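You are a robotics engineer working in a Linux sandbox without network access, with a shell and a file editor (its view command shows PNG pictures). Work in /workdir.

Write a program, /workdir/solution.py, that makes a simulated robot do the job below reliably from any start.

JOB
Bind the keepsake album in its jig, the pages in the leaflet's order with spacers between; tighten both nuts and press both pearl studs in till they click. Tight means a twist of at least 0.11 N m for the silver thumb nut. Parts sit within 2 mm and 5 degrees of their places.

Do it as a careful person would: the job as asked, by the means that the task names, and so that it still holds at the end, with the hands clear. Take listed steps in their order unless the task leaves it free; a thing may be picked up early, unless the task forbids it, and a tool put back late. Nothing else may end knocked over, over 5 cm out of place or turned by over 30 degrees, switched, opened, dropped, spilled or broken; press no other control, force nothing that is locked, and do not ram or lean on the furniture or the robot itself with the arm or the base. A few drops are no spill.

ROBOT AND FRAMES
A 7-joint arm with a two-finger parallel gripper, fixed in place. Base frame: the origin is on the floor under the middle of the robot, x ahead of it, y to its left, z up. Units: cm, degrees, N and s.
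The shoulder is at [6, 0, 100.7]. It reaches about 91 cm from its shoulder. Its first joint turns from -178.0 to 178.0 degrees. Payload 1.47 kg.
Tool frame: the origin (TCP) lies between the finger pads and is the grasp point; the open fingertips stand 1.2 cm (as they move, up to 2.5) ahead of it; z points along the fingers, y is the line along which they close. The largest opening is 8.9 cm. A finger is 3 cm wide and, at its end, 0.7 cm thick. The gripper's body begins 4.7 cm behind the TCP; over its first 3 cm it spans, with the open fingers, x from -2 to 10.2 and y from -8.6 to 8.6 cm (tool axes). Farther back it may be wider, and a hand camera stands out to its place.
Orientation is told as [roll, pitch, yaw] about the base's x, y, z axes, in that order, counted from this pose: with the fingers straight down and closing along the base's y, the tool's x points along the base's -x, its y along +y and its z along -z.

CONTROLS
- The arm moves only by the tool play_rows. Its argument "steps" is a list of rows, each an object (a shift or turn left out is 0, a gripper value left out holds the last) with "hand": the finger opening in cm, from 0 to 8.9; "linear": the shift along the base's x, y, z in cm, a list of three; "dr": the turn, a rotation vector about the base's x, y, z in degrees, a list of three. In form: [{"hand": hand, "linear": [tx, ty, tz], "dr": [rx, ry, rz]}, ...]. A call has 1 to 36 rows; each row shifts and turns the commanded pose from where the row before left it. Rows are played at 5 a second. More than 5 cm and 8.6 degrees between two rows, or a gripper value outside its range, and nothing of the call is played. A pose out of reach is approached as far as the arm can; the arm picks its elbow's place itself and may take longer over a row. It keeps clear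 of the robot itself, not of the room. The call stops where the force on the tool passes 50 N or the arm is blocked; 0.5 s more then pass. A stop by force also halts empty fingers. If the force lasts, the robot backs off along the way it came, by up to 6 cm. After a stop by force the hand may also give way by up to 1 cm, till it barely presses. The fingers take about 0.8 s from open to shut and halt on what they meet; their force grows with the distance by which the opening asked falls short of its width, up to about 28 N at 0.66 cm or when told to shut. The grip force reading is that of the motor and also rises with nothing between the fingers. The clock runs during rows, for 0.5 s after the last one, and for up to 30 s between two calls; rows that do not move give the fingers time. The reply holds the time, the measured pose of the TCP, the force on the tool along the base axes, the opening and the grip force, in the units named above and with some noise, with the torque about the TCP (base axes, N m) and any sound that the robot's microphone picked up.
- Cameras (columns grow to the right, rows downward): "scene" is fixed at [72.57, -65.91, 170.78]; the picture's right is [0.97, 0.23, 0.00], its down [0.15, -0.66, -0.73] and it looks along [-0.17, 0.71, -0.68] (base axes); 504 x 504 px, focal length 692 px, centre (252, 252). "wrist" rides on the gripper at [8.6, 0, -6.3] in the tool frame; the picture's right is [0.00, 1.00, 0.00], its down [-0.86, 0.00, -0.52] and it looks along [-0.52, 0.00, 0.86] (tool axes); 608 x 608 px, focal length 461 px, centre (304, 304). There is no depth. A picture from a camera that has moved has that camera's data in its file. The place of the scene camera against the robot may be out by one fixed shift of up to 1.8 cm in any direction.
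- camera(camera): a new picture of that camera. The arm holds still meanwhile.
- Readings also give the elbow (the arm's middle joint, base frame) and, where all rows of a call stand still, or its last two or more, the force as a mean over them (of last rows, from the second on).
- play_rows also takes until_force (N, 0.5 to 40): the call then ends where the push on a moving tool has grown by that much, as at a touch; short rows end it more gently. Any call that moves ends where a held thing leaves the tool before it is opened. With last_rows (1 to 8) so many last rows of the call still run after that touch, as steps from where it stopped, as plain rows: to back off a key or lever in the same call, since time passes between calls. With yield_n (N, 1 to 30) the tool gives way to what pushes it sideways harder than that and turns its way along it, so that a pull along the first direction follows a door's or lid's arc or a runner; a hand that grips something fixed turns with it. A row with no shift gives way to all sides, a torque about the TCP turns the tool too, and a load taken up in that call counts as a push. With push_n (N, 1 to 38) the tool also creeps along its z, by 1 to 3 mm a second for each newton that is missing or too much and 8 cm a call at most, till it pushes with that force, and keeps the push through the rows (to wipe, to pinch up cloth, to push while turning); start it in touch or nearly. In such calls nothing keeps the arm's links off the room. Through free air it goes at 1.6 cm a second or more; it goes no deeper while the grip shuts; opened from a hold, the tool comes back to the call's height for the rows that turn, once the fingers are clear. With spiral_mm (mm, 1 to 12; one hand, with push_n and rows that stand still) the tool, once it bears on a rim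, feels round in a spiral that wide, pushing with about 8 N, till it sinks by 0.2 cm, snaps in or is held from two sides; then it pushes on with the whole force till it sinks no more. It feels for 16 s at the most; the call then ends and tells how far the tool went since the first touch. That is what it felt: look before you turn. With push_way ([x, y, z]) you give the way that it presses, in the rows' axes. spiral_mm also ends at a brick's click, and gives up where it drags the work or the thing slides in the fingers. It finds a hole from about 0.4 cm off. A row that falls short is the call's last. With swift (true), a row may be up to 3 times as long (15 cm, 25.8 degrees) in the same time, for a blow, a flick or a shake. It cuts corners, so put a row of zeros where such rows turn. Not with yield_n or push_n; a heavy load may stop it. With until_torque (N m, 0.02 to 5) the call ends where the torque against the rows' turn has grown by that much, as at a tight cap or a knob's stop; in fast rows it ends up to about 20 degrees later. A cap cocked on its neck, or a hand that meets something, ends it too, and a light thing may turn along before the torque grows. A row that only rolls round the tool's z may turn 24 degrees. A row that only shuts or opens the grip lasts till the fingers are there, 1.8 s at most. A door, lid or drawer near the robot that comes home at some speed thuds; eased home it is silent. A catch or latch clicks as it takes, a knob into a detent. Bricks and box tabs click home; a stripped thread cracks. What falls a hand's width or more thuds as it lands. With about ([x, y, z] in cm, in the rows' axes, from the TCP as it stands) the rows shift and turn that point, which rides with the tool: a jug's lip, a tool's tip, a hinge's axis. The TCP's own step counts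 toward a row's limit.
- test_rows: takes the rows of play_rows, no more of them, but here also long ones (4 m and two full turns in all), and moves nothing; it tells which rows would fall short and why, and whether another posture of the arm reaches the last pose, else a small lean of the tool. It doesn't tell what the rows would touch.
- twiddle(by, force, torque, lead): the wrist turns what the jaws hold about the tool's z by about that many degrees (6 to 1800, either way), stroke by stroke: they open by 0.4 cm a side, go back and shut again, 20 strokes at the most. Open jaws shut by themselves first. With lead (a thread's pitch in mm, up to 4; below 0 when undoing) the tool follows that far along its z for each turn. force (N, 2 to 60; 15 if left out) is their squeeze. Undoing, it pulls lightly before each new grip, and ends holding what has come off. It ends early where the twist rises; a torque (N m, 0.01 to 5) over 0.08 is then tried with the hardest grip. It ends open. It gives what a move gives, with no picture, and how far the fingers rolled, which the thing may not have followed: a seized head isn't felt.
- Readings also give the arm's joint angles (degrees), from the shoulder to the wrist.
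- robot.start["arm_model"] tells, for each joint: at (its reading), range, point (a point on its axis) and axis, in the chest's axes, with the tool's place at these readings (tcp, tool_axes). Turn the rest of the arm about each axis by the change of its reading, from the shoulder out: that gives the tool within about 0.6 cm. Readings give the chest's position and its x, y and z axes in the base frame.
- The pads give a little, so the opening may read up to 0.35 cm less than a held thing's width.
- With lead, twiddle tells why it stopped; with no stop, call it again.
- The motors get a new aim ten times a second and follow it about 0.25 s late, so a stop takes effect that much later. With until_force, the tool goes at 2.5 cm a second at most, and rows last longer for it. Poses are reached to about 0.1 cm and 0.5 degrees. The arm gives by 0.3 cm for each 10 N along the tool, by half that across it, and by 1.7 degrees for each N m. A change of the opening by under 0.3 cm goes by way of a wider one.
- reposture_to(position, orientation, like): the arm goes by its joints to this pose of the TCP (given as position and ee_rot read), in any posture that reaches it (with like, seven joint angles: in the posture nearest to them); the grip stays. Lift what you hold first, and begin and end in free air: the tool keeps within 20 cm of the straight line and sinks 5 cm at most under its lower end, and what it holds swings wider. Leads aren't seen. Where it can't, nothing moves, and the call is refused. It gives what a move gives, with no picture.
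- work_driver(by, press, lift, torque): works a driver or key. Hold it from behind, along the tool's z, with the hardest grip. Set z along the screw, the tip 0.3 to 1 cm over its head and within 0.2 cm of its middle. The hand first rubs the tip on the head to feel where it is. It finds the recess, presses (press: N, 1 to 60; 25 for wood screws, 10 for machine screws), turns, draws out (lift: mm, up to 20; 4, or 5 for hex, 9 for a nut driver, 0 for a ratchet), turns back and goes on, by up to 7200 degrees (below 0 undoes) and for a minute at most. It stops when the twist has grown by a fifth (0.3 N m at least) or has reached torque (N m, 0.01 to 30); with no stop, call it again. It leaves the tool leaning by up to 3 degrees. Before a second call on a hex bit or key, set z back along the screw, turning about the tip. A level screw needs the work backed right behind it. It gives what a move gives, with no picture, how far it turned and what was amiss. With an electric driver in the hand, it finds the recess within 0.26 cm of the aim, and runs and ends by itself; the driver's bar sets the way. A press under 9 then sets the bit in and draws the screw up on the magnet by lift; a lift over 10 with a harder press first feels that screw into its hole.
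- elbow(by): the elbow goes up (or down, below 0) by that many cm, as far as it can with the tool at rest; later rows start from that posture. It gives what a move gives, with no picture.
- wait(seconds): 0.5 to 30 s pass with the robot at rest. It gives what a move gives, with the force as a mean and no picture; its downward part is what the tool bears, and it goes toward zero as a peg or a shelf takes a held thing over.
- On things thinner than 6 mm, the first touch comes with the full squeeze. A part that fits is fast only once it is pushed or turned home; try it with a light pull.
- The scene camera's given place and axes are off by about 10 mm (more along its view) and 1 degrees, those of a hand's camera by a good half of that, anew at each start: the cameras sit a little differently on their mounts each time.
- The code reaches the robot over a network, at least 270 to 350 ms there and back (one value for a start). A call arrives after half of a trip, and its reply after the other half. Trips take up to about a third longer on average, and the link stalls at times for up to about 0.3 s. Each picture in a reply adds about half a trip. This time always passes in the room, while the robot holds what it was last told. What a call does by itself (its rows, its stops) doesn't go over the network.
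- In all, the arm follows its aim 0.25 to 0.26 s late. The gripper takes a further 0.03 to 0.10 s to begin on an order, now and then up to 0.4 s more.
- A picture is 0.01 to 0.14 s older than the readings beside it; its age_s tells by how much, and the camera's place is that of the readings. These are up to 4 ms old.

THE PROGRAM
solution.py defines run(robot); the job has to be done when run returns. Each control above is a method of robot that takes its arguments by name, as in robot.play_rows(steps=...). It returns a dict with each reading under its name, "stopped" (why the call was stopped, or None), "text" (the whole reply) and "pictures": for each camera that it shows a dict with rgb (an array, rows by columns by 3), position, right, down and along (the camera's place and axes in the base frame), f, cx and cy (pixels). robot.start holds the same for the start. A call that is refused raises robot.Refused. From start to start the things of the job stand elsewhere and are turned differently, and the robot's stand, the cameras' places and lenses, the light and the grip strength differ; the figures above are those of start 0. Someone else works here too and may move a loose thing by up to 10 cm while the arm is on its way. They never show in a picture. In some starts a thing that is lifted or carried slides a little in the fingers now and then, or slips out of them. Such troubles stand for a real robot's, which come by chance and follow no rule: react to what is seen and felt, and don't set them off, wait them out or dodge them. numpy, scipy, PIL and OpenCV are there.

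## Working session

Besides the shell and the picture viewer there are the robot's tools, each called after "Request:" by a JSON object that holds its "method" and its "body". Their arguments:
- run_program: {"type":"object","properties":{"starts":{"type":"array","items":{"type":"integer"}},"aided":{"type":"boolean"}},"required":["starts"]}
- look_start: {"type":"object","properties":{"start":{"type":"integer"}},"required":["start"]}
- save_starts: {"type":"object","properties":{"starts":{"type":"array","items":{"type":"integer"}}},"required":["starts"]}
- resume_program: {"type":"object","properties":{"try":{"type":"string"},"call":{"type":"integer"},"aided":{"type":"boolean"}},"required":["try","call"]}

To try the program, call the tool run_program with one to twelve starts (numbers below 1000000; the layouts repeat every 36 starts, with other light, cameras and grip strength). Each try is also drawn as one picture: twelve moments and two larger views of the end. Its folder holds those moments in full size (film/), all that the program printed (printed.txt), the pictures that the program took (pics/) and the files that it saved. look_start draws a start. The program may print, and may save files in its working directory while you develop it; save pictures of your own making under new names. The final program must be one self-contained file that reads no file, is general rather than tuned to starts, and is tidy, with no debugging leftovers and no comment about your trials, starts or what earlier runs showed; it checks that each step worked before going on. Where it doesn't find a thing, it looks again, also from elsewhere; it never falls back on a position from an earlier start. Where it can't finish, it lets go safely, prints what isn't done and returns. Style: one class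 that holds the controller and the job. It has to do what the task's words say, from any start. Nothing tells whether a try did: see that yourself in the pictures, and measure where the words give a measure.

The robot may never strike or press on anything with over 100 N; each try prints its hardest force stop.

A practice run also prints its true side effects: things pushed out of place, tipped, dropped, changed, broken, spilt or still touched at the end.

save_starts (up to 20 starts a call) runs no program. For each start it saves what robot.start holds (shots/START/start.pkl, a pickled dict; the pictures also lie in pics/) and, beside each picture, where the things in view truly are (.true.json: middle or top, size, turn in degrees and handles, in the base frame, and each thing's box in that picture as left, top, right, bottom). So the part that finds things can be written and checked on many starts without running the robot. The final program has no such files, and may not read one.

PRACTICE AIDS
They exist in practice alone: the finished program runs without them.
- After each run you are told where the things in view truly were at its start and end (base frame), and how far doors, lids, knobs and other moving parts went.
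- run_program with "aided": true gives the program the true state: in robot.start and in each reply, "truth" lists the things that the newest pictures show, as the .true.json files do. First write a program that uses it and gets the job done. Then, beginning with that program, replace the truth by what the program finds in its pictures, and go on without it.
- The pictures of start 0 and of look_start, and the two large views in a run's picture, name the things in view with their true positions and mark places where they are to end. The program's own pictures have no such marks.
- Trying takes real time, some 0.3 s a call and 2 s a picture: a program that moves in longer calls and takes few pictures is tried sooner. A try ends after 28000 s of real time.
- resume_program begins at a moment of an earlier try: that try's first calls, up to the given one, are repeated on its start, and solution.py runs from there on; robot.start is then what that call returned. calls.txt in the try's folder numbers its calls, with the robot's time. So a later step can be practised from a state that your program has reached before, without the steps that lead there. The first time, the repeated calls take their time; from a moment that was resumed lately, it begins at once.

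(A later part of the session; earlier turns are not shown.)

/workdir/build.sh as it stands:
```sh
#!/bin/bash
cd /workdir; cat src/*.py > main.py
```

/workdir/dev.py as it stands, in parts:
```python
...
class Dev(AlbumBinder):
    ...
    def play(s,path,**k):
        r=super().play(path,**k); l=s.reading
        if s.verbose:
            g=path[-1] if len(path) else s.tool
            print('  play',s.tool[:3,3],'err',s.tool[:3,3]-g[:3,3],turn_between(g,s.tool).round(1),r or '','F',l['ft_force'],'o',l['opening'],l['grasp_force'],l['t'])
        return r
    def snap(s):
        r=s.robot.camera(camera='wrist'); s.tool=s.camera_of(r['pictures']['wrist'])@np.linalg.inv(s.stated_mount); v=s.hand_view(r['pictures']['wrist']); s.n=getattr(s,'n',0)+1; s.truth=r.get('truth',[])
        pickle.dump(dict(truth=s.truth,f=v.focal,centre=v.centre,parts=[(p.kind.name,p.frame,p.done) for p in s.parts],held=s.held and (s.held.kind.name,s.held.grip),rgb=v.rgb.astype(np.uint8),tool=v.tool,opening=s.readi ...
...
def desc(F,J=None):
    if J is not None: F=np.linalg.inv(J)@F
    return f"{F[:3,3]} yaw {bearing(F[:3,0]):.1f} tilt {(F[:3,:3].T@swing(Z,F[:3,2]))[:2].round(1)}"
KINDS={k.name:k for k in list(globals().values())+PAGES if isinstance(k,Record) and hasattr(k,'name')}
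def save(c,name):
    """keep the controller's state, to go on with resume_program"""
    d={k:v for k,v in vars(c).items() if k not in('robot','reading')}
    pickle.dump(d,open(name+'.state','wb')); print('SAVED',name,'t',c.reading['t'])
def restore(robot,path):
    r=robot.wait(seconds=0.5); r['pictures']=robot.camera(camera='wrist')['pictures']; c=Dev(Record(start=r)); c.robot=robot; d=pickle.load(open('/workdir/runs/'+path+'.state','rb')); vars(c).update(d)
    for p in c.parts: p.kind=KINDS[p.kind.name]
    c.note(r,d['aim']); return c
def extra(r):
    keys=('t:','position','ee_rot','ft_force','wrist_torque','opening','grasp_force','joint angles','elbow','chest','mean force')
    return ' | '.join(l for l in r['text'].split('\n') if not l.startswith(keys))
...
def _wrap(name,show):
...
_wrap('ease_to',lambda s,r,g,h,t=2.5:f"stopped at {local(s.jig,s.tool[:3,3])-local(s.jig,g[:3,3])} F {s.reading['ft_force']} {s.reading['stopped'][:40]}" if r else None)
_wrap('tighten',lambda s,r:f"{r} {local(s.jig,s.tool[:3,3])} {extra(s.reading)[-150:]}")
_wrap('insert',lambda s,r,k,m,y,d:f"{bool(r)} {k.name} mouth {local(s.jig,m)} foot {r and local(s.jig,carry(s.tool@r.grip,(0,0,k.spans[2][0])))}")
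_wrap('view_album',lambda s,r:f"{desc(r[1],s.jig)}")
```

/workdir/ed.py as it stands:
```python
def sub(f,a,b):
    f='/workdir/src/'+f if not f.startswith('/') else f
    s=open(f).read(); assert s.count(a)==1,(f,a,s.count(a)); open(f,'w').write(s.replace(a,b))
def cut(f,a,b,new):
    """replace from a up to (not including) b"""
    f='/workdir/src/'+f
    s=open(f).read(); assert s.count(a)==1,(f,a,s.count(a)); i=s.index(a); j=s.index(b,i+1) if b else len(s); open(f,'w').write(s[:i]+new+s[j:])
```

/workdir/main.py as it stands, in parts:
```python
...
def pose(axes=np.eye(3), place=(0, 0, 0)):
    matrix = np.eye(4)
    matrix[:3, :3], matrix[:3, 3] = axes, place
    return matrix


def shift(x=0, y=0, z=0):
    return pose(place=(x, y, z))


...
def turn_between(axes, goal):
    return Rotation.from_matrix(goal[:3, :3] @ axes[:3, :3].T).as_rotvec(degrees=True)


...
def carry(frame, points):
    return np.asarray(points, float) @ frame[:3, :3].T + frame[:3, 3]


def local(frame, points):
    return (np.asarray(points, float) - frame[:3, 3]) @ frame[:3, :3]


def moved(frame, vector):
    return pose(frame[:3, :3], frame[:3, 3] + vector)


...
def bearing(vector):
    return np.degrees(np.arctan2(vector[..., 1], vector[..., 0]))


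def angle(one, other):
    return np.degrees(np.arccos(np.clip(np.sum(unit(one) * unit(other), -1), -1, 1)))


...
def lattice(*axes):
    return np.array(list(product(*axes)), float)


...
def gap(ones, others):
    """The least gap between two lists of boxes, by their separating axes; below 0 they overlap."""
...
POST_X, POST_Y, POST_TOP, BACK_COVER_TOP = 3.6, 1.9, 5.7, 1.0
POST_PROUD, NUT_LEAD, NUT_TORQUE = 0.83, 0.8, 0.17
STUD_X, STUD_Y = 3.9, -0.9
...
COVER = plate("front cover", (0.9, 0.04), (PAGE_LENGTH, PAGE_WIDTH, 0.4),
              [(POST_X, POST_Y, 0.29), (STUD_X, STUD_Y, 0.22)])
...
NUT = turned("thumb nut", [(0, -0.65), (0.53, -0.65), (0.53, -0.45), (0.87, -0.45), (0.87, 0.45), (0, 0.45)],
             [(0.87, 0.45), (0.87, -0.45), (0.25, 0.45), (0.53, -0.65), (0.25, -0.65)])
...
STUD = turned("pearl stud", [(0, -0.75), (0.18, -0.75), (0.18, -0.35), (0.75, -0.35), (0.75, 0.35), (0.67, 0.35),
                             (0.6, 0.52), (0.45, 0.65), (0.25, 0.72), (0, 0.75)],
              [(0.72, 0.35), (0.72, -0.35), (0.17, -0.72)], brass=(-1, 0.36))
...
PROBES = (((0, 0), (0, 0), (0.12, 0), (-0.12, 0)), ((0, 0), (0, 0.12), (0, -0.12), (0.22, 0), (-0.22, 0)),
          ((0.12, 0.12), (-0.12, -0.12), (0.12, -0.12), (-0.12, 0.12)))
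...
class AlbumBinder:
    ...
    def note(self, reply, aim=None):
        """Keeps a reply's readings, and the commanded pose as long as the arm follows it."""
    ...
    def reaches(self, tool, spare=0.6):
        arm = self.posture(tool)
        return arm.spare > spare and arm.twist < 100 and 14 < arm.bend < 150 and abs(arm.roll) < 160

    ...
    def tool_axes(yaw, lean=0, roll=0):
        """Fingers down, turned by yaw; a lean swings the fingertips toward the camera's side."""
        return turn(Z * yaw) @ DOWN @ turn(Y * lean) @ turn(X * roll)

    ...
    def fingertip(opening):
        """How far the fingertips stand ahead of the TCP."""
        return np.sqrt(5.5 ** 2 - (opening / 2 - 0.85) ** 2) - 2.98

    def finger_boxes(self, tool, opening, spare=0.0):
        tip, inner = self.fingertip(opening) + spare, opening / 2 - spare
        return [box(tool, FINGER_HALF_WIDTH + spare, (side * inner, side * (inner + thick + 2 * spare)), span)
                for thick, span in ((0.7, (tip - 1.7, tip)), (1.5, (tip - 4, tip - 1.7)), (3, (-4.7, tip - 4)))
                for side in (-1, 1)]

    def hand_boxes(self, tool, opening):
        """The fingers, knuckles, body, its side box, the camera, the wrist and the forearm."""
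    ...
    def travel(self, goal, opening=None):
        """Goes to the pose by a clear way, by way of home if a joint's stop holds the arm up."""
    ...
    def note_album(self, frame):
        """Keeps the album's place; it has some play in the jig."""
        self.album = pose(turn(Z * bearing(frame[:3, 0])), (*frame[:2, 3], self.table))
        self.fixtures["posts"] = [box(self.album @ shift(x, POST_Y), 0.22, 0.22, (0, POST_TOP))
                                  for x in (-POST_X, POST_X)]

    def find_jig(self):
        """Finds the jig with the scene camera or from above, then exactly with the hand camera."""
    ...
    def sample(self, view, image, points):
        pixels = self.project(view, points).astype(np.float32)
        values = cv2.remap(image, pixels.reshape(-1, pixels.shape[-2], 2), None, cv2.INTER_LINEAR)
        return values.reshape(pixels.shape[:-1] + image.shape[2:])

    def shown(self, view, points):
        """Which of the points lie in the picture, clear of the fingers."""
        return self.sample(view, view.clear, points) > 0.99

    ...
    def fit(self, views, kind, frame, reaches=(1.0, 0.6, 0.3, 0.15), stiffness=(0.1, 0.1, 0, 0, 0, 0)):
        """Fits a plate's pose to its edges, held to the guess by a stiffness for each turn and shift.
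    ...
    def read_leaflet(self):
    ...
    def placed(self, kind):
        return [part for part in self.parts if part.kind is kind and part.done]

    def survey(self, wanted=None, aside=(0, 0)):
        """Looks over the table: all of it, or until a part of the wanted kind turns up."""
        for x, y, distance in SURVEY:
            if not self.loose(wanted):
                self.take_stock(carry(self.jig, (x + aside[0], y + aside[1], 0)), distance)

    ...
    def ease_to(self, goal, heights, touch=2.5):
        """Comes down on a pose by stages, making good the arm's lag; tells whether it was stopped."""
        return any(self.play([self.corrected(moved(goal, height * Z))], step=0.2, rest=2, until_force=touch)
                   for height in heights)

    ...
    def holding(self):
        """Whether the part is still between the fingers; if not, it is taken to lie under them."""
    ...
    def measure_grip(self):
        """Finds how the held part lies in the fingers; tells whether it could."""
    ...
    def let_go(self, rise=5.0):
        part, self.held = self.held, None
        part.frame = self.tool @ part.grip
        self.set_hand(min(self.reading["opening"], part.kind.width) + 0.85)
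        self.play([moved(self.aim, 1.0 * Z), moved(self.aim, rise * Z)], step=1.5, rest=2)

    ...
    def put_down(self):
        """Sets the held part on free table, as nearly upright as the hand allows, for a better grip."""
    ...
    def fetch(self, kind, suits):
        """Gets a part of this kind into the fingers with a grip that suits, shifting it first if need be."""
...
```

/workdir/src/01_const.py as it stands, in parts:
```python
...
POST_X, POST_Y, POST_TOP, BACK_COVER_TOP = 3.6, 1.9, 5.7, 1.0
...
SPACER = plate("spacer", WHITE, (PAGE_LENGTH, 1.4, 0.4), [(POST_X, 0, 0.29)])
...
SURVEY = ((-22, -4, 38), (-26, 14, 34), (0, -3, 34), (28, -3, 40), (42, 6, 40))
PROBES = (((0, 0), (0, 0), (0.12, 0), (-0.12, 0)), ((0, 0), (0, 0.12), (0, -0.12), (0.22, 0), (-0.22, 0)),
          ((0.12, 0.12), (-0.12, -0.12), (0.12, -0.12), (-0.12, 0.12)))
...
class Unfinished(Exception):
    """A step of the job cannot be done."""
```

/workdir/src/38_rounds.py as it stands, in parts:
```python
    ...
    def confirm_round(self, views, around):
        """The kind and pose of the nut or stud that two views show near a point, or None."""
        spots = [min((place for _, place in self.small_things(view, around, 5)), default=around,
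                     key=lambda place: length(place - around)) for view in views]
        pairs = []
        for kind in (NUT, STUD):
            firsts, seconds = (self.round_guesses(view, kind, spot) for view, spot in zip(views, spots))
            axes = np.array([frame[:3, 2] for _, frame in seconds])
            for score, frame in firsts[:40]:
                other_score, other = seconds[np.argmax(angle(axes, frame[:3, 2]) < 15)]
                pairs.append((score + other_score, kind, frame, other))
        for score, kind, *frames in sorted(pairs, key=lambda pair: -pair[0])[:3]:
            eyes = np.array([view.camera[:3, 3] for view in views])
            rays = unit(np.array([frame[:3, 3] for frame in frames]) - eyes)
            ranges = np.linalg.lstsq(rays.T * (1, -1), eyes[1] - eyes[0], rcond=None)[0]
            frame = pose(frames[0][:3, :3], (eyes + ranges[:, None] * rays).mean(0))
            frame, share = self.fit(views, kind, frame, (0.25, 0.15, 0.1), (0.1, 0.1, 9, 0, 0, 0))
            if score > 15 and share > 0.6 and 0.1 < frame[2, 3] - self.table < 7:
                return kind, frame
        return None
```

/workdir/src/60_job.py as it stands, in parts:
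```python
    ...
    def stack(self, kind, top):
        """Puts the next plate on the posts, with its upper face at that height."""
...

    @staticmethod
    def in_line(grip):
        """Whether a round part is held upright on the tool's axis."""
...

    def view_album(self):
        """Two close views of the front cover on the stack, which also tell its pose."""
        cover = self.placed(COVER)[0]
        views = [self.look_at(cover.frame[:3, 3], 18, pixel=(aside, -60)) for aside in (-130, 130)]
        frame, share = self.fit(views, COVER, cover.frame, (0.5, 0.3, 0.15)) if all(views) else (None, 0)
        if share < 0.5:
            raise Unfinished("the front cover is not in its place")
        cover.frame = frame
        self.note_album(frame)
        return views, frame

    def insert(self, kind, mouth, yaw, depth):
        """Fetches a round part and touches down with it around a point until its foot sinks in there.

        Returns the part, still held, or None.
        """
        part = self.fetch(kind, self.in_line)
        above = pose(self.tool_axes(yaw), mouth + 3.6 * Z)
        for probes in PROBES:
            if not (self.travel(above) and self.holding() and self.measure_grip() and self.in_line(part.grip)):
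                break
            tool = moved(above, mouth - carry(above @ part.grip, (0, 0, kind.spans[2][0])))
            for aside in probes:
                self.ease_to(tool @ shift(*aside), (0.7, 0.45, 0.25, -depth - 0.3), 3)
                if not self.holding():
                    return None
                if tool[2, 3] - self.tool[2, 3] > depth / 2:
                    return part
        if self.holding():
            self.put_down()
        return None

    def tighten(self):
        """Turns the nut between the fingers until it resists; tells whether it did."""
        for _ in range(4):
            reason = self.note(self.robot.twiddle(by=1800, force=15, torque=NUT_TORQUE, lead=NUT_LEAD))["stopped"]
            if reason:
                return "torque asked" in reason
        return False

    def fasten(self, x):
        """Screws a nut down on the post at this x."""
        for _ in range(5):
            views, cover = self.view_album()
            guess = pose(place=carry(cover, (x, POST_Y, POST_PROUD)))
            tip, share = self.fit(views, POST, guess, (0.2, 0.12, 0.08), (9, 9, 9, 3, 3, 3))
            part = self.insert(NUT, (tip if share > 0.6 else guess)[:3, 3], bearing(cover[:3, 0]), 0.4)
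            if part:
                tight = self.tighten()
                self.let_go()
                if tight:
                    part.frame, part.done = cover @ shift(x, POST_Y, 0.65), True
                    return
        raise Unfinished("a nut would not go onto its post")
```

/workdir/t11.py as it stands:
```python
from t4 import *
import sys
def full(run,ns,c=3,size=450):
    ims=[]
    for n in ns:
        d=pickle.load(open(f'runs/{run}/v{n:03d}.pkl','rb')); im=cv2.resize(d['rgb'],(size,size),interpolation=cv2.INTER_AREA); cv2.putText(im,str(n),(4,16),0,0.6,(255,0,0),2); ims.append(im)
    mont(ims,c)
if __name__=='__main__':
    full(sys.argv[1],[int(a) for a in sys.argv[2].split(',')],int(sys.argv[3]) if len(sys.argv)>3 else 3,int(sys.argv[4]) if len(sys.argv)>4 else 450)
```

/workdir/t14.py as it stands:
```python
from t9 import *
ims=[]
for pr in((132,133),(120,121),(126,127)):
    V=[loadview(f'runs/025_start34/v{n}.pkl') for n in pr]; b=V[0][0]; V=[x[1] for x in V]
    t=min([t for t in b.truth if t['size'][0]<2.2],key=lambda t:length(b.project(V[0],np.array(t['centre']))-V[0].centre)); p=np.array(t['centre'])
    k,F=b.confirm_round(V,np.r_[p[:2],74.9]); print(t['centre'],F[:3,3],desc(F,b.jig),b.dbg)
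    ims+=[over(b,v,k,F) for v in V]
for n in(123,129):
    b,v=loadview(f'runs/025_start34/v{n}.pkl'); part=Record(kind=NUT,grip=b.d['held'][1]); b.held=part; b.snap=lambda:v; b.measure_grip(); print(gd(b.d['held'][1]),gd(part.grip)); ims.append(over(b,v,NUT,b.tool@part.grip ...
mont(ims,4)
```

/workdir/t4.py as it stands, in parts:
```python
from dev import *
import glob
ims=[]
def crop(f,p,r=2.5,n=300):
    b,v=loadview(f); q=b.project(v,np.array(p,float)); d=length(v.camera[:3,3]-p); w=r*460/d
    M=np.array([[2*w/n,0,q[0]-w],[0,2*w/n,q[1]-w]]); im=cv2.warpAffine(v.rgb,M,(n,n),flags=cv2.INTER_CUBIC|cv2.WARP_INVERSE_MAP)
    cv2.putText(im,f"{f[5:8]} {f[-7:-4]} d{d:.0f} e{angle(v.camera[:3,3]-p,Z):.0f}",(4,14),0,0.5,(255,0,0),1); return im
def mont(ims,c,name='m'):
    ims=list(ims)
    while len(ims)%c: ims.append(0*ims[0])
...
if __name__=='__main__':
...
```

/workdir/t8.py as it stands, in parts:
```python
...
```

View /workdir/v/m.png

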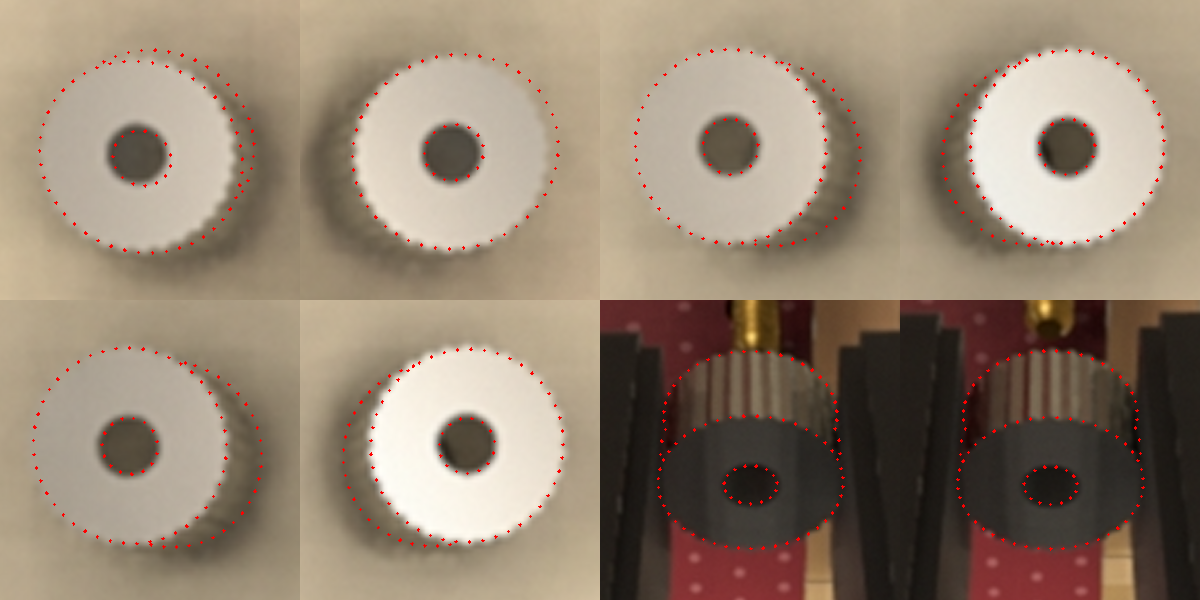

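```bash
cd /workdir; python - <<'E'
from ed import *
sub('38_rounds.py','''            frame, share = self.fit(views, kind, frame, (0.25, 0.15, 0.1), (0.1, 0.1, 9, 0, 0, 0))
''','''            frame, share = self.fit(views, kind, frame, (0.25, 0.15, 0.1), (0.1, 0.1, 9, 0, 0, 0))
            if angle(frame[:3, 2], Z) < 26:
                standing = pose(place=carry(frame, 0.4 * Z) - 0.4 * Z)
                standing, other_share = self.fit(views, kind, standing, (0.2, 0.1), (99, 99, 99, 0, 0, 0))
                if other_share > share - 0.15:
                    frame, share = standing, other_share
''')
cut('60_job.py','    @staticmethod\n    def in_line','    def view_album','''    def upright_tool(self, kind, grip, seat):
        """The tool pose that holds a round part upright at its seat, with room to open, or None."""
        obstacles, up = self.obstacles(), grip[:3, 2]
        lean = bearing(np.array([-up[2], up[0]]))
        for side in (-90, 0, -180, -60, -120, -30, -150, 30, -210, 90) if abs(up[1]) < 0.3 else ():
            axes = self.tool_axes(bearing(self.album[:3, 0]) + side, lean)
            tool = pose(axes, seat - axes @ grip[:3, 3])
            hand = self.hand_boxes(tool, kind.width + 0.85)
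            if (self.reaches(tool) and self.reaches(moved(tool, 4 * Z)) and gap(hand[6:], obstacles) > 0.4
                    and gap(hand[:6] + self.finger_boxes(tool, kind.width), obstacles) > 0.03):
                return tool
        return None

''')
cut('60_job.py','    def insert(self','    def tighten','''    def insert(self, kind, mouth, depth):
        """Fetches a round part and touches down with it around a point until its foot sinks in there.

        Returns the part, still held, or None.
        """
        def seated(grip):
            return self.upright_tool(kind, grip, mouth - (kind.spans[2][0] + depth) * Z)

        part = self.fetch(kind, lambda grip: seated(grip) is not None)
        for probes in PROBES:
            tool = seated(part.grip)
            if tool is None or not (self.travel(moved(tool, 1.7 * Z)) and self.holding() and self.measure_grip()):
                break
            tool = seated(part.grip)
            if tool is None or not self.travel(moved(tool, 1.7 * Z)):
                break
            for along, across in probes:
                aside = along * np.cross(tool[:3, 1], Z) + across * tool[:3, 1]
                self.ease_to(moved(tool, aside + depth * Z), (0.7, 0.45, 0.25, -depth - 0.3), 3)
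                if not self.holding():
                    return None
                if self.tool[2, 3] - tool[2, 3] < depth / 2:
                    return part
        if self.holding():
            self.put_down()
        return None

''')
cut('60_job.py','    def tighten(self)','    def fasten','''    def tighten(self, nut):
        """Takes the nut anew along its axis and turns it until it resists; tells whether it did."""
        tool = pose(self.tool_axes(bearing(self.album[:3, 0]) - 90),
                    nut.frame[:3, 3] + (self.fingertip(NUT.width) - 0.25) * Z)
        if not self.travel(moved(tool, 3 * Z), NUT.width + 1.2) or self.ease_to(tool, (1.6, 1.0, 0)):
            return False
        for _ in range(4):
            reason = self.note(self.robot.twiddle(by=1800, force=15, torque=NUT_TORQUE, lead=NUT_LEAD))["stopped"]
            if reason:
                break
        nut.frame = moved(nut.frame, (self.tool[2, 3] - tool[2, 3]) * Z)
        self.play([moved(self.aim, 1.0 * Z), moved(self.aim, 4 * Z)], hand=NUT.width + 1.2, step=1.5, rest=2)
        return "torque asked" in (reason or "")

''')
cut('60_job.py','            part = self.insert(NUT',None,'''            part = self.insert(NUT, (tip if share > 0.6 else guess)[:3, 3], 0.4)
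            if part:
                self.let_go(3)
                if self.tighten(part):
                    part.frame, part.done = cover @ shift(x, POST_Y, 0.65), True
                    return
        raise Unfinished("a nut would not go onto its post")
''')
sub('/workdir/dev.py','''_wrap('tighten',lambda s,r:''','''_wrap('tighten',lambda s,r,n:''')
sub('/workdir/dev.py','''lambda s,r,k,m,y,d:''','''lambda s,r,k,m,d:''')
sub('/workdir/dev.py','''def save(c,name):''','''def _twiddle(c):
    base=c.robot.twiddle
    def f(**k):
        r=base(**k); print(f"{r['t']:.0f} twiddle",local(c.jig,r['position']),extra(r)[-130:]); return r
    c.robot.twiddle=f
def save(c,name):''')
E
./build.sh; python t14.py | head -3; python t8.py
cat > solution.py <<'E'
import sys; sys.path.insert(0,'/workdir')
from dev import *
import dev
def run(robot):
    c=restore(robot,'012_start34/l4.8'); c.verbose=False; c.n=100; c.tabletop=0; c.missed=[]; J=c.jig; c.note_album(J); dev._twiddle(c)
    for p in c.parts:
        if p.kind is COVER: p.frame=J@shift(0,0,4.9); p.done=True
    c.held=None
    c.survey()
    c.fasten(-POST_X); c.fasten(POST_X)
    views,C=c.view_album(); c.note(robot.wait(seconds=0.5),c.aim); save(c,'nuts')
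    part=c.insert(STUD,carry(C,(-STUD_X,STUD_Y,0)),0.3)
    c.note(robot.wait(seconds=0.5),c.aim); save(c,'stud')
    for f in (6,12,20,28):
        c.play([],rest=8,push_n=f); r=c.reading; print(f,local(J,c.tool[:3,3]),r['ft_force'],extra(r)[:300]); c.measure_grip()
E
```

```text
[47.6, 32.6, 79.4] [52.49 33.84 74.84] [-1.01  6.35  0.84] yaw 45.0 tilt [-0. -0.] (array([0.88, 0.73, 0.79, 0.88]), np.float64(0.0))
[41.6, 21.5, 74.5] [41.51 21.35 74.61] [  0.05 -10.25   0.61] yaw 45.0 tilt [-0. -0.] (array([0.83, 0.68, 0.83, 0.93]), np.float64(0.03))
[41.7, 21.7, 74.5] [41.61 21.64 74.58] [-0.08 -9.98  0.58] yaw 45.0 tilt [ 0. -0.] (array([0.71, 0.88, 0.84, 0.95]), np.float64(0.03))
. | . | . | . | . | . | 104/v23 NONE | . | . | . | . | . | . | . | . | . | . | . | . | . | . | . | 86/v21 pearl stud [ 0.03 -0.04 -0.17] 0 6s | . | . | . | . | . | . | . | . | . | .
```

Request:
{"method": "resume_program", "body": {"try": "012_start34", "call": 258, "aided": true}}

```text
start 34: the program crashed; ended at 1001 s after 153 calls; force stops 0; side effects: album back was pushed out of place; picture: runs/026_start34/film.png
truly, at the start (base frame, cm): spacer strip middle [27.2, 30.5, 75.8], turned -45.0 degrees; pink page middle [74.6, -1.3, 75.9], turned -33.0 degrees; spacer strip middle [30.0, 33.3, 75.8], turned -45.0 degrees; yellow page middle [67.9, 16.7, 75.9], turned -45.0 degrees; spacer strip middle [32.9, 36.1, 75.8], turned -45.0 degrees; green page middle [65.8, -4.5, 75.9], turned -45.0 degrees; spacer strip middle [35.7, 39.0, 75.8], turned -45.0 degrees; blue page middle [58.9, 15.2, 75.8], turned 141.0 degrees; spacer strip middle [38.5, 41.8, 75.8], turned -45.0 degrees; purple page middle [56.2, 5.2, 75.9], turned -45.0 degrees; spacer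 strip middle [41.4, 44.6, 75.8], turned -45.0 degrees; front cover middle [79.3, 8.9, 75.8], turned -45.0 degrees; silver thumb nut middle [52.6, 33.9, 74.5], turned -107.0 degrees; pearl stud middle [42.2, 55.7, 74.8], turned 35.0 degrees; page rest middle [66.8, 6.1, 74.8], turned -45.0 degrees; back cover middle [48.8, 28.7, 77.2], turned -45.0 degrees
truly, at the end (base frame, cm): spacer strip middle [38.8, 23.1, 74.6], turned -29.0 degrees; pink page middle [37.8, 21.5, 75.1], turned -29.0 degrees; spacer strip middle [38.8, 23.2, 75.2], turned -29.0 degrees; yellow page middle [37.9, 21.5, 75.7], turned -29.0 degrees; spacer strip middle [38.8, 23.2, 75.8], turned -29.0 degrees; green page middle [37.8, 21.5, 76.4], turned -29.0 degrees; spacer strip middle [38.8, 23.2, 76.4], turned -29.0 degrees; blue page middle [37.9, 21.5, 77.0], turned -29.0 degrees; spacer strip middle [38.8, 23.2, 77.0], turned -29.0 degrees; purple page middle [37.9, 21.5, 77.6], turned -29.0 degrees; spacer strip middle [38.8, 23.2, 77.6], turned -29.0 degrees; front cover middle [37.8, 21.6, 78.1], turned -30.0 degrees; silver thumb nut middle [35.6, 24.9, 78.8], turned -166.0 degrees; silver thumb nut middle [41.9, 21.5, 79.3], turned 75.0 degrees; pearl stud middle [42.2, 55.7, 74.8], turned 35.0 degrees; back cover middle [37.9, 21.5, 76.6], turned -29.0 degrees
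ow 3: the force on the tool 
909 v123 ease_to: stopped at [-0.05 -0.01  0.24] F [0.0, 0.6, 0.9] stopped in row 2: the force on the tool 
915 v123 ease_to: stopped at [0.07 0.01 0.25] F [-0.8, -0.1, 0.2] stopped in row 2: the force on the tool 
922 v123 ease_to: stopped at [-0.07 -0.01 -0.1 ] F [0.4, 0.5, 0.5] stopped in row 4: the force on the tool 
924 v124 measure_grip: True [0.12 0.   2.23] pitch -3.3 roll -0.0 (array([1., 1., 1., 1.]), np.float64(0.0))
935 v124 ease_to: stopped at [-0.02  0.02  0.24] F [-0.2, 0.0, -1.1] stopped in row 3: the force on the tool 
940 v124 ease_to: stopped at [-0.12  0.05  0.49] F [-0.1, 0.4, 1.7] stopped in row 4: the force on the tool 
944 v124 ease_to: stopped at [ 0.18 -0.    0.53] F [1.8, -0.1, -1.3] stopped in row 4: the force on the tool 
947 v124 ease_to: stopped at [0.01 0.06 0.68] F [0.7, 0.2, -0.9] stopped in row 4: the force on the tool 
952 v124 ease_to: stopped at [0.   0.06 0.47] F [-0.6, 0.0, -0.5] stopped in row 3: the force on the tool 
954 v125 measure_grip: True [0.16 0.   2.21] pitch -1.5 roll -0.0 (array([1.  , 1.  , 1.  , 0.92]), np.float64(0.0))
963 v125 ease_to: stopped at [0.   0.   0.51] F [-0.6, -1.0, -1.5] stopped in row 3: the force on the tool 
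970 v125 ease_to: stopped at [-0.12  0.09  0.16] F [-0.2, -0.4, -2.0] stopped in row 4: the force on the tool 
976 v125 ease_to: stopped at [0.01 0.01 0.18] F [0.7, 0.2, -1.5] stopped in row 3: the force on the tool 
982 v125 ease_to: stopped at [-0.07  0.08  0.46] F [-0.6, 1.4, 1.0] stopped in row 4: the force on the tool 
988 v125 ease_to: stopped at [0.17 0.25 3.89] F [-1.3, -0.3, 1.1] stopped in row 2: the force on the tool 
991 v125 put_down: [ 0.22 -9.69 11.74] lean 1 yaw -105
991 v125 insert: False thumb nut mouth [3.67 1.89 5.65] foot None
Traceback (most recent call last):
  File "solution.py", line 10, in run
    c.fasten(-POST_X); c.fasten(POST_X)
                       ~~~~~~~~^^^^^^^^
  File "/workdir/main.py", line 1275, in fasten
    views, cover = self.view_album()
                   ~~~~~~~~~~~~~~~^^
  File "/workdir/dev.py", line 52, in f
    r=base(s,*a,**k)
  File "/workdir/main.py", line 1226, in view_album
    raise Unfinished("the front cover is not in its place")
main.Unfinished: the front cover is not in its place
```

```bash
cd /workdir; cat runs/026_start34/printed.txt | cut -c1-190 | head -n 32; python t11.py 026_start34 123,124,125 3 450
```

```text
548 v107 view_album: [-0.07 -0.1   4.83] yaw -0.0 tilt [-0.  -0.2]
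563 v109 examine: True thumb nut [ -5.83 -16.01   0.58] yaw 45.0 tilt [ 0. -0.]
587 v110 grip_at: False thumb nut [ -5.63 -15.92   1.5 ] yaw 45.0 tilt [ 0. -0.] lean 0 yaw -165 d0.40 o2.41 [0.04 0.1  2.09] pitch -0.2 roll -0.1
587 v110 pick: False thumb nut [ -5.63 -15.92   1.5 ] yaw 45.0 tilt [ 0. -0.]
611 v113 lose: thumb nut was [ -5.63 -15.92   1.5 ] now [[-1.0, 6.4, 0.9], [2.2, -15.5, 0.9]]
611 v113 examine: False thumb nut [ -5.63 -15.92   1.5 ] yaw 45.0 tilt [ 0. -0.]
621 v115 examine: True thumb nut [  2.15 -15.57   0.71] yaw 45.0 tilt [ 0. -0.]
642 v116 grip_at: True thumb nut [  2.15 -15.57   0.71] yaw 45.0 tilt [ 0. -0.] lean 0 yaw -105 d0.40 o1.72 [ 0.01 -0.07  2.08] pitch -0.2 roll -0.0
645 v117 measure_grip: True [ 0.16 -0.01  2.08] pitch 0.6 roll -0.0 (array([1.  , 1.  , 1.  , 0.92]), np.float64(0.01))
655 v117 ease_to: stopped at [ 0.01  0.04 -0.27] F [0.7, 1.1, 0.0] stopped in row 6: the force on the tool 
655 v117 insert: True thumb nut mouth [-3.64  1.86  5.68] foot [-3.63  1.91  5.41]
729 twiddle [-3.67  1.98  8.2 ] fingers rolled: 1070.0 | strokes: 7
796 twiddle [-3.56  2.01  7.98] fingers rolled: 1110.0 | strokes: 7
832 twiddle [-3.58  2.    7.95] fingers rolled: 209.0 | strokes: 4 | stopped: the twist at the wrist rose to the torque asked for
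834 v117 tighten: True [-3.57  2.01 11.91] joints allow a turn about the tool's z of: [170.0, -230.0]
845 v119 view_album: [-0.03  0.06  4.88] yaw -0.9 tilt [-2.7 -0.7]
856 v121 examine: True thumb nut [-1.02  6.32  0.85] yaw 45.0 tilt [-0. -0.]
885 v122 grip_at: True thumb nut [-1.02  6.32  0.85] yaw 45.0 tilt [-0. -0.] lean 0 yaw 60 d0.40 o1.8 [0.09 0.06 2.22] pitch 0.1 roll 0.0
892 v123 measure_grip: True [ 0.07 -0.    2.26] pitch 0.2 roll -0.0 (array([1.  , 1.  , 0.92, 1.  ]), np.float64(-0.0))
903 v123 ease_to: stopped at [-0.   -0.05  0.23] F [0.9, -0.3, 0.6] stopped in row 3: the force on the tool 
909 v123 ease_to: stopped at [-0.05 -0.01  0.24] F [0.0, 0.6, 0.9] stopped in row 2: the force on the tool 
915 v123 ease_to: stopped at [0.07 0.01 0.25] F [-0.8, -0.1, 0.2] stopped in row 2: the force on the tool 
922 v123 ease_to: stopped at [-0.07 -0.01 -0.1 ] F [0.4, 0.5, 0.5] stopped in row 4: the force on the tool 
924 v124 measure_grip: True [0.12 0.   2.23] pitch -3.3 roll -0.0 (array([1., 1., 1., 1.]), np.float64(0.0))
935 v124 ease_to: stopped at [-0.02  0.02  0.24] F [-0.2, 0.0, -1.1] stopped in row 3: the force on the tool 
940 v124 ease_to: stopped at [-0.12  0.05  0.49] F [-0.1, 0.4, 1.7] stopped in row 4: the force on the tool 
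944 v124 ease_to: stopped at [ 0.18 -0.    0.53] F [1.8, -0.1, -1.3] stopped in row 4: the force on the tool 
947 v124 ease_to: stopped at [0.01 0.06 0.68] F [0.7, 0.2, -0.9] stopped in row 4: the force on the tool 
952 v124 ease_to: stopped at [0.   0.06 0.47] F [-0.6, 0.0, -0.5] stopped in row 3: the force on the tool 
954 v125 measure_grip: True [0.16 0.   2.21] pitch -1.5 roll -0.0 (array([1.  , 1.  , 1.  , 0.92]), np.float64(0.0))
963 v125 ease_to: stopped at [0.   0.   0.51] F [-0.6, -1.0, -1.5] stopped in row 3: the force on the tool 
970 v125 ease_to: stopped at [-0.12  0.09  0.16] F [-0.2, -0.4, -2.0] stopped in row 4: the force on the tool 
```

View /workdir/v/m.png

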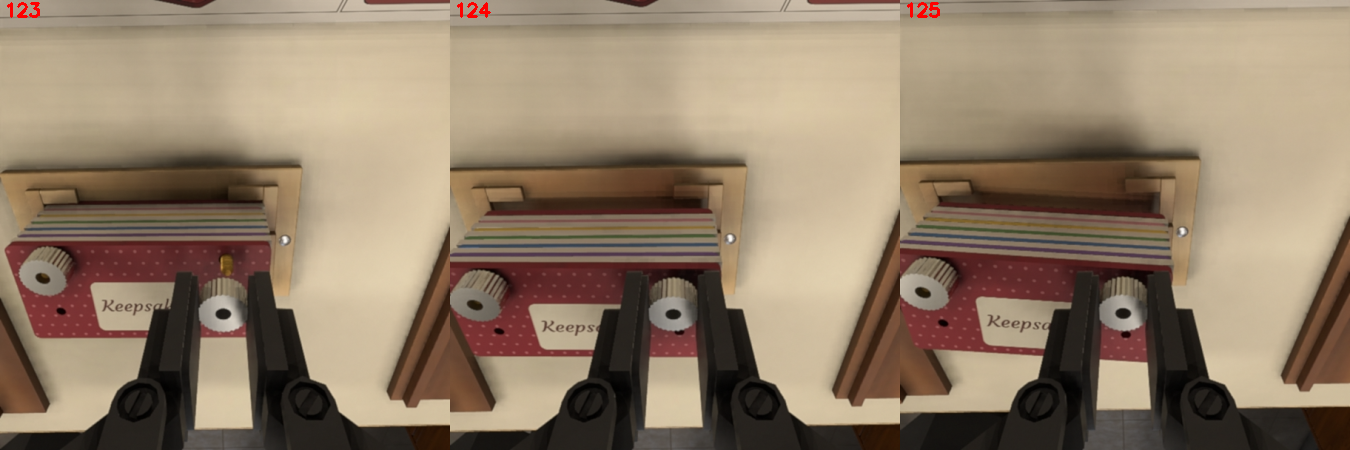

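```bash
cd /workdir; python - <<'E'
from ed import *
cut('60_job.py','    def insert(self','    def tighten','''    def lifts_album(self):
        """Raises the held part a little, and goes back down if the album comes along with it."""
        low, before = self.tool, self.snap()
        self.play([moved(low, 0.55 * Z)], step=0.3, rest=2)
        after = self.snap()
        points = carry(self.placed(COVER)[0].frame, lattice(np.arange(-5.6, 5.7, 0.1), np.arange(-2.7, 2.8, 0.1), (0,)))
        points = points[self.shown(before, points) & self.shown(after, points)]
        with_hand, with_table = (abs(self.sample(view, after.rgb, points) - self.sample(before, before.rgb, points)).mean()
                                 for view in (before, after))
        if with_hand < with_table:
            self.ease_to(low, (0,), 3)
        return with_hand < with_table

    def insert(self, kind, mouth, depth):
        """Fetches a round part and touches down with it around a point until its foot sinks in there.

        The first touch is beside the point: it tells how far from the camera the part is held.
        Returns the part, still held, or None.
        """
        def seated(grip):
            return self.upright_tool(kind, grip, mouth - (kind.spans[2][0] + depth) * Z)

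        part = self.fetch(kind, lambda grip: seated(grip) is not None)
        for probes in PROBES:
            tool = seated(part.grip)
            if tool is None or not (self.travel(moved(tool, 1.7 * Z)) and self.holding() and self.measure_grip()):
                break
            tool = seated(part.grip)
            if tool is None or not self.travel(moved(tool, 1.7 * Z)):
                break
            for along, across in (BESIDE, *probes):
                aside = along * np.cross(tool[:3, 1], Z) + across * tool[:3, 1]
                self.ease_to(moved(tool, aside + depth * Z), (0.8, 0.55, 0.35, -depth - 0.4), 3)
                if not self.holding():
                    return None
                high = self.tool[2, 3] - tool[2, 3] - depth
                if (along, across) == BESIDE:
                    ray = tool[:3, :3] @ (part.grip - self.mount)[:3, 3]
                    error = ray * np.clip(high, -0.35, 0.35) / ray[2]
                    part.grip, tool = moved(part.grip, -error @ tool[:3, :3]), moved(tool, error)
                elif high < -depth / 2:
                    return part
                if self.lifts_album():
                    return part
        if self.holding():
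            self.put_down()
        return None

''')
sub('01_const.py','''PROBES = (''','''BESIDE = (0, 0.36)
PROBES = (''')
open('src/70_run.py','w').write('''
    # ---------------------------------------------------------------- the job

    def build_stack(self):
        self.find_jig()
        pages, top = self.read_leaflet(), BACK_COVER_TOP
        self.survey()
        for page in pages + [COVER]:
            for kind in (SPACER, page):
                top += kind.size[2] + 0.007
                self.stack(kind, top)
''')
sub('/workdir/dev.py','''def _twiddle(c):''','''def saving(c,names=('survey','stack','fasten','press_stud')):
    def wrap(name):
        base=getattr(c,name)
        def f(*a,**k):
            r=base(*a,**k)
            if name!='survey' or not a:
                c.note(c.robot.wait(seconds=0.5),c.aim); c.k=getattr(c,'k',0)+1; save(c,f's{c.k}')
            return r
        setattr(c,name,f)
    for n in names:
        if hasattr(c,n): wrap(n)
    _twiddle(c)
def _twiddle(c):''')
sub('/workdir/dev.py',"if k not in('robot','reading')}","if k not in('robot','reading') and not callable(v)}")
sub('/workdir/dev.py',"print('SAVED',name,'t',c.reading['t'])","print('SAVED',name,'t',c.reading['t'])")
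E
cat >> dev.py <<'E'
_wrap('lifts_album',lambda s,r:r or None)
_wrap('calibrate',lambda s,r,b:f"{r} {desc(s.jig)} mount {local(s.stated_mount,s.mount[:3,3])} {turn_between(s.stated_mount,s.mount)}")
_wrap('read_leaflet',lambda s,r:[k.name[:-5] for k in r])
_wrap('survey',lambda s,r,*a:None if a else ' '.join(f"{p.kind.name.split()[0 if p.kind.flat else 1]}{local(s.jig,p.frame[:3,3]).round(1)}" for p in s.parts)+' '+str(list(s.fixtures)))
E
./build.sh
cat > solution.py <<'E'
import sys; sys.path.insert(0,'/workdir')
from dev import *
def run(robot):
    c=Dev(robot); c.verbose=False; saving(c)
    c.build_stack()
    c.fasten(-POST_X); c.fasten(POST_X)
    views,C=c.view_album(); J=c.jig
    part=c.insert(STUD,carry(C,(-STUD_X,STUD_Y,0)),0.3)
    c.note(robot.wait(seconds=0.5),c.aim); save(c,'stud')
    for f in (6,12,20,28):
        c.play([],rest=8,push_n=f); r=c.reading; print(f,local(J,c.tool[:3,3]),r['ft_force'],extra(r)[:300]); c.measure_grip()
E
```

```text
(no output)
```

Request:
{"method": "run_program", "body": {"starts": [34], "aided": true}}

```text
start 34: the program crashed; ended at 1087 s after 305 calls; force stops 0; side effects: none; picture: runs/027_start34/film.png
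truly, at the start (base frame, cm): spacer strip middle [27.2, 30.5, 75.8], turned -45.0 degrees; pink page middle [74.6, -1.3, 75.9], turned -33.0 degrees; spacer strip middle [30.0, 33.3, 75.8], turned -45.0 degrees; yellow page middle [67.9, 16.7, 75.9], turned -45.0 degrees; spacer strip middle [32.9, 36.1, 75.8], turned -45.0 degrees; green page middle [65.8, -4.5, 75.9], turned -45.0 degrees; spacer strip middle [35.7, 39.0, 75.8], turned -45.0 degrees; blue page middle [58.9, 15.2, 75.8], turned 141.0 degrees; spacer strip middle [38.5, 41.8, 75.8], turned -45.0 degrees; purple page middle [56.2, 5.2, 75.9], turned -45.0 degrees; spacer strip middle [41.4, 44.6, 75.8], turned -45.0 degrees; front cover middle [79.3, 8.9, 75.8], turned -45.0 degrees; silver thumb nut middle [52.6, 33.9, 74.5], turned -107.0 degrees; pearl stud middle [42.2, 55.7, 74.8], turned 35.0 degrees; page rest middle [66.8, 6.1, 74.8], turned -45.0 degrees; back cover middle [48.8, 28.7, 77.2], turned -45.0 degrees
truly, at the end (base frame, cm): spacer strip middle [50.1, 30.1, 77.8], turned -46.0 degrees; pink page middle [74.6, -1.3, 75.9], turned -33.0 degrees; spacer strip middle [39.1, 20.5, 74.2], turned 69.0 degrees; yellow page middle [67.9, 16.7, 75.9], turned -45.0 degrees; spacer strip middle [43.1, 20.2, 74.4], turned 105.0 degrees; green page middle [65.8, -4.5, 75.9], turned -45.0 degrees; spacer strip middle [35.7, 39.0, 75.8], turned -45.0 degrees; blue page middle [58.9, 15.2, 75.8], turned 141.0 degrees; spacer strip middle [38.5, 41.8, 75.8], turned -45.0 degrees; purple page middle [56.2, 5.2, 75.9], turned -45.0 degrees; spacer strip middle [41.4, 44.6, 75.8], turned -45.0 degrees; front cover middle [79.3, 8.9, 75.8], turned -45.0 degrees; silver thumb nut middle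 [33.3, 21.5, 74.5], turned -74.0 degrees; pearl stud middle [21.7, 44.8, 74.8], turned -30.0 degrees; silver thumb nut middle [52.6, 33.9, 74.5], turned -107.0 degrees; pearl stud middle [42.2, 55.7, 74.8], turned 35.0 degrees
.95 -9.86  0.58] yaw 150.2 tilt [ 0.6 -2.3]
898 v55 pick: None spacer [ 1.95 -9.86  0.58] yaw 150.2 tilt [ 0.6 -2.3]
946 v56 grip_at: True spacer [ 2.01 -9.87  0.63] yaw 150.2 tilt [ 2.4 -2.3] lean 2 yaw -75 d0.45 o1.43 [-0.01 -0.04  2.12] pitch -0.4 roll 2.2
946 v57 measure_grip: True [ 0.26 -0.02  2.29] pitch -7.4 roll 2.3 (array([0.75, 1.  , 1.  , 0.58, 0.5 ]), np.float64(-0.48))
955 v57 ease_to: stopped at [-0.05 -0.07  0.72] F [0.4, -0.7, 0.6] stopped in row 3: the force on the tool 
958 v57 put_down: [  2.   -10.01   8.51] lean 8 yaw -75
963 v58 examine: True spacer [  2.22 -10.2    0.6 ] yaw 150.0 tilt [ 1.6 -1.9]
963 v58 pick: None spacer [  2.22 -10.2    0.6 ] yaw 150.0 tilt [ 1.6 -1.9]
1010 v59 grip_at: True spacer [  2.25 -10.2    0.62] yaw 149.9 tilt [ 3.5 -2.3] lean 2 yaw -75 d0.45 o1.41 [0.03 0.   2.09] pitch 0.0 roll 3.5
1010 v60 measure_grip: False [0.03 0.   2.09] pitch 0.0 roll 3.5 (array([0.38, 1.  , 0.75, 0.  , 0.21]), np.float64(-0.06))
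1019 v60 ease_to: stopped at [-0.03  0.05  0.3 ] F [-1.3, -0.1, -0.1] stopped in row 5: the force on the tool 
1023 v60 put_down: [ 2.03 -9.92  7.79] lean 0 yaw -75
1027 v61 examine: True spacer [ 1.95 -9.93  0.61] yaw 150.0 tilt [ 1.7 -2.2]
1027 v61 pick: None spacer [ 1.95 -9.93  0.61] yaw 150.0 tilt [ 1.7 -2.2]
1075 v62 grip_at: True spacer [ 1.99 -9.93  0.64] yaw 149.9 tilt [ 2.7 -2.3] lean 2 yaw -75 d0.45 o1.4 [-0.05 -0.03  2.07] pitch 0.1 roll 2.4
1075 v63 measure_grip: False [-0.05 -0.03  2.07] pitch 0.1 roll 2.4 (array([0.47, 0.83, 0.  , 0.21]), np.float64(0.28))
1083 v63 ease_to: stopped at [0.02 0.05 0.33] F [-0.3, 0.8, 0.5] stopped in row 4: the force on the tool 
1087 v63 put_down: [ 1.99 -9.91  7.9 ] lean 0 yaw -75
Traceback (most recent call last):
  File "solution.py", line 5, in run
    c.build_stack()
    ~~~~~~~~~~~~~^^
  File "/workdir/main.py", line 1317, in build_stack
    self.stack(kind, top)
    ~~~~~~~~~~^^^^^^^^^^^
  File "/workdir/dev.py", line 34, in f
    r=base(*a,**k)
  File "/workdir/main.py", line 1193, in stack
    part = self.fetch(kind, lambda grip: self.release_height(seat, grip, kind) is not None)
  File "/workdir/main.py", line 1138, in fetch
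    raise Unfinished(f"a {kind.name} could not be picked up")
main.Unfinished: a spacer could not be picked up
```

```bash
cd /workdir; cat runs/027_start34/printed.txt | cut -c1-200 | head -n 24; python t11.py 027_start34 16,17,18,19,20,21 3 450
```

```text
33 v8 calibrate: True [48.73 28.55 74.04] yaw -45.0 tilt [0. 0.] mount [ 0.05  0.14 -0.33] [-0.25  0.33  0.03]
46 v9 read_leaflet: ['pink', 'yellow', 'green', 'blue', 'purple']
87 v14 survey: spacer[-16.6   2.2   2.1] spacer[-16.6   6.2   2.1] spacer[-16.5  -1.8   1.9] spacer[-16.5  -5.8   2. ] spacer[-16.5  -9.8   2. ] spacer[-16.5 -13.8   1.9] nut[-1.   6.6  0.9] stud[-23.
SAVED s1 t 93.1
111 v15 grip_at: True spacer [-16.48 -13.91   2.09] yaw -0.0 tilt [-0. -1.] lean 1 yaw -225 d0.55 o1.39 [0.03 0.01 2.01] pitch -0.2 roll -0.4
114 v16 measure_grip: True [-0.05 -0.07  2.02] pitch 0.4 roll -0.4 (array([1.  , 1.  , 1.  , 0.42, 0.92]), np.float64(-0.11))
123 v16 ease_to: stopped at [-0.01  0.24  0.09] F [0.0, -0.3, -0.3] stopped in row 6: the force on the tool 
127 v17 measure_grip: True [ 0.05 -0.02  2.49] pitch -9.0 roll -0.3 (array([0.62, 1.  , 1.  , 0.92, 0.5 ]), np.float64(-0.57))
140 v17 ease_to: stopped at [0.05 0.07 1.88] F [0.0, -0.4, -0.9] stopped in row 5: the force on the tool 
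155 v19 seated: False spacer (np.float64(0.96875), (array([1.  , 1.  , 1.  , 1.  , 0.88]), np.float64(-0.16)), array([-0.02,  0.04,  2.78]), array([ 7.08,  7.1 , -0.61]))
155 v19 pick: None spacer [-16.55  -9.79   2.01] yaw 0.0 tilt [-3.2  1.2]
189 v20 examine: True spacer [-16.52  -9.89   1.97] yaw 0.1 tilt [-0.3  0.4]
206 v21 grip_at: True spacer [-16.5   -9.93   2.06] yaw -0.0 tilt [ 0.7 -0.8] lean 1 yaw -225 d0.55 o1.41 [-0.03 -0.    2.12] pitch -0.1 roll 0.3
206 v22 measure_grip: True [-0.15 -0.07  2.07] pitch 0.1 roll 0.3 (array([1., 1., 1., 1., 1.]), np.float64(-0.08))
218 v22 ease_to: stopped at [-0.02  0.04 -0.02] F [0.3, -1.9, 0.0] stopped in row 6: the force on the tool 
222 v22 put_down: [  0.07 -11.8    7.57] lean 0 yaw -105
226 v23 examine: True spacer [  0.09 -12.     0.36] yaw 120.0 tilt [0.7 0.5]
226 v23 pick: None spacer [  0.09 -12.     0.36] yaw 120.0 tilt [0.7 0.5]
272 v24 grip_at: True spacer [  0.14 -12.05   0.35] yaw 120.0 tilt [ 0.1 -0.1] lean 0 yaw -105 d0.28 o1.4 [-0.03 -0.04  2.28] pitch 0.0 roll 0.3
272 v25 measure_grip: True [ 0.06 -0.07  2.23] pitch 0.1 roll 0.3 (array([1.  , 0.91, 1.  , 1.  , 0.96]), np.float64(-0.1))
281 v25 ease_to: stopped at [ 0.05  0.01 -0.03] F [0.6, 0.4, 0.0] stopped in row 7: the force on the tool 
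284 v25 put_down: [  0.12 -12.08   7.64] lean 0 yaw -105
288 v26 examine: True spacer [  0.11 -12.01   0.41] yaw 120.0 tilt [-1.6 -0.2]
288 v26 pick: None spacer [  0.11 -12.01   0.41] yaw 120.0 tilt [-1.6 -0.2]
```

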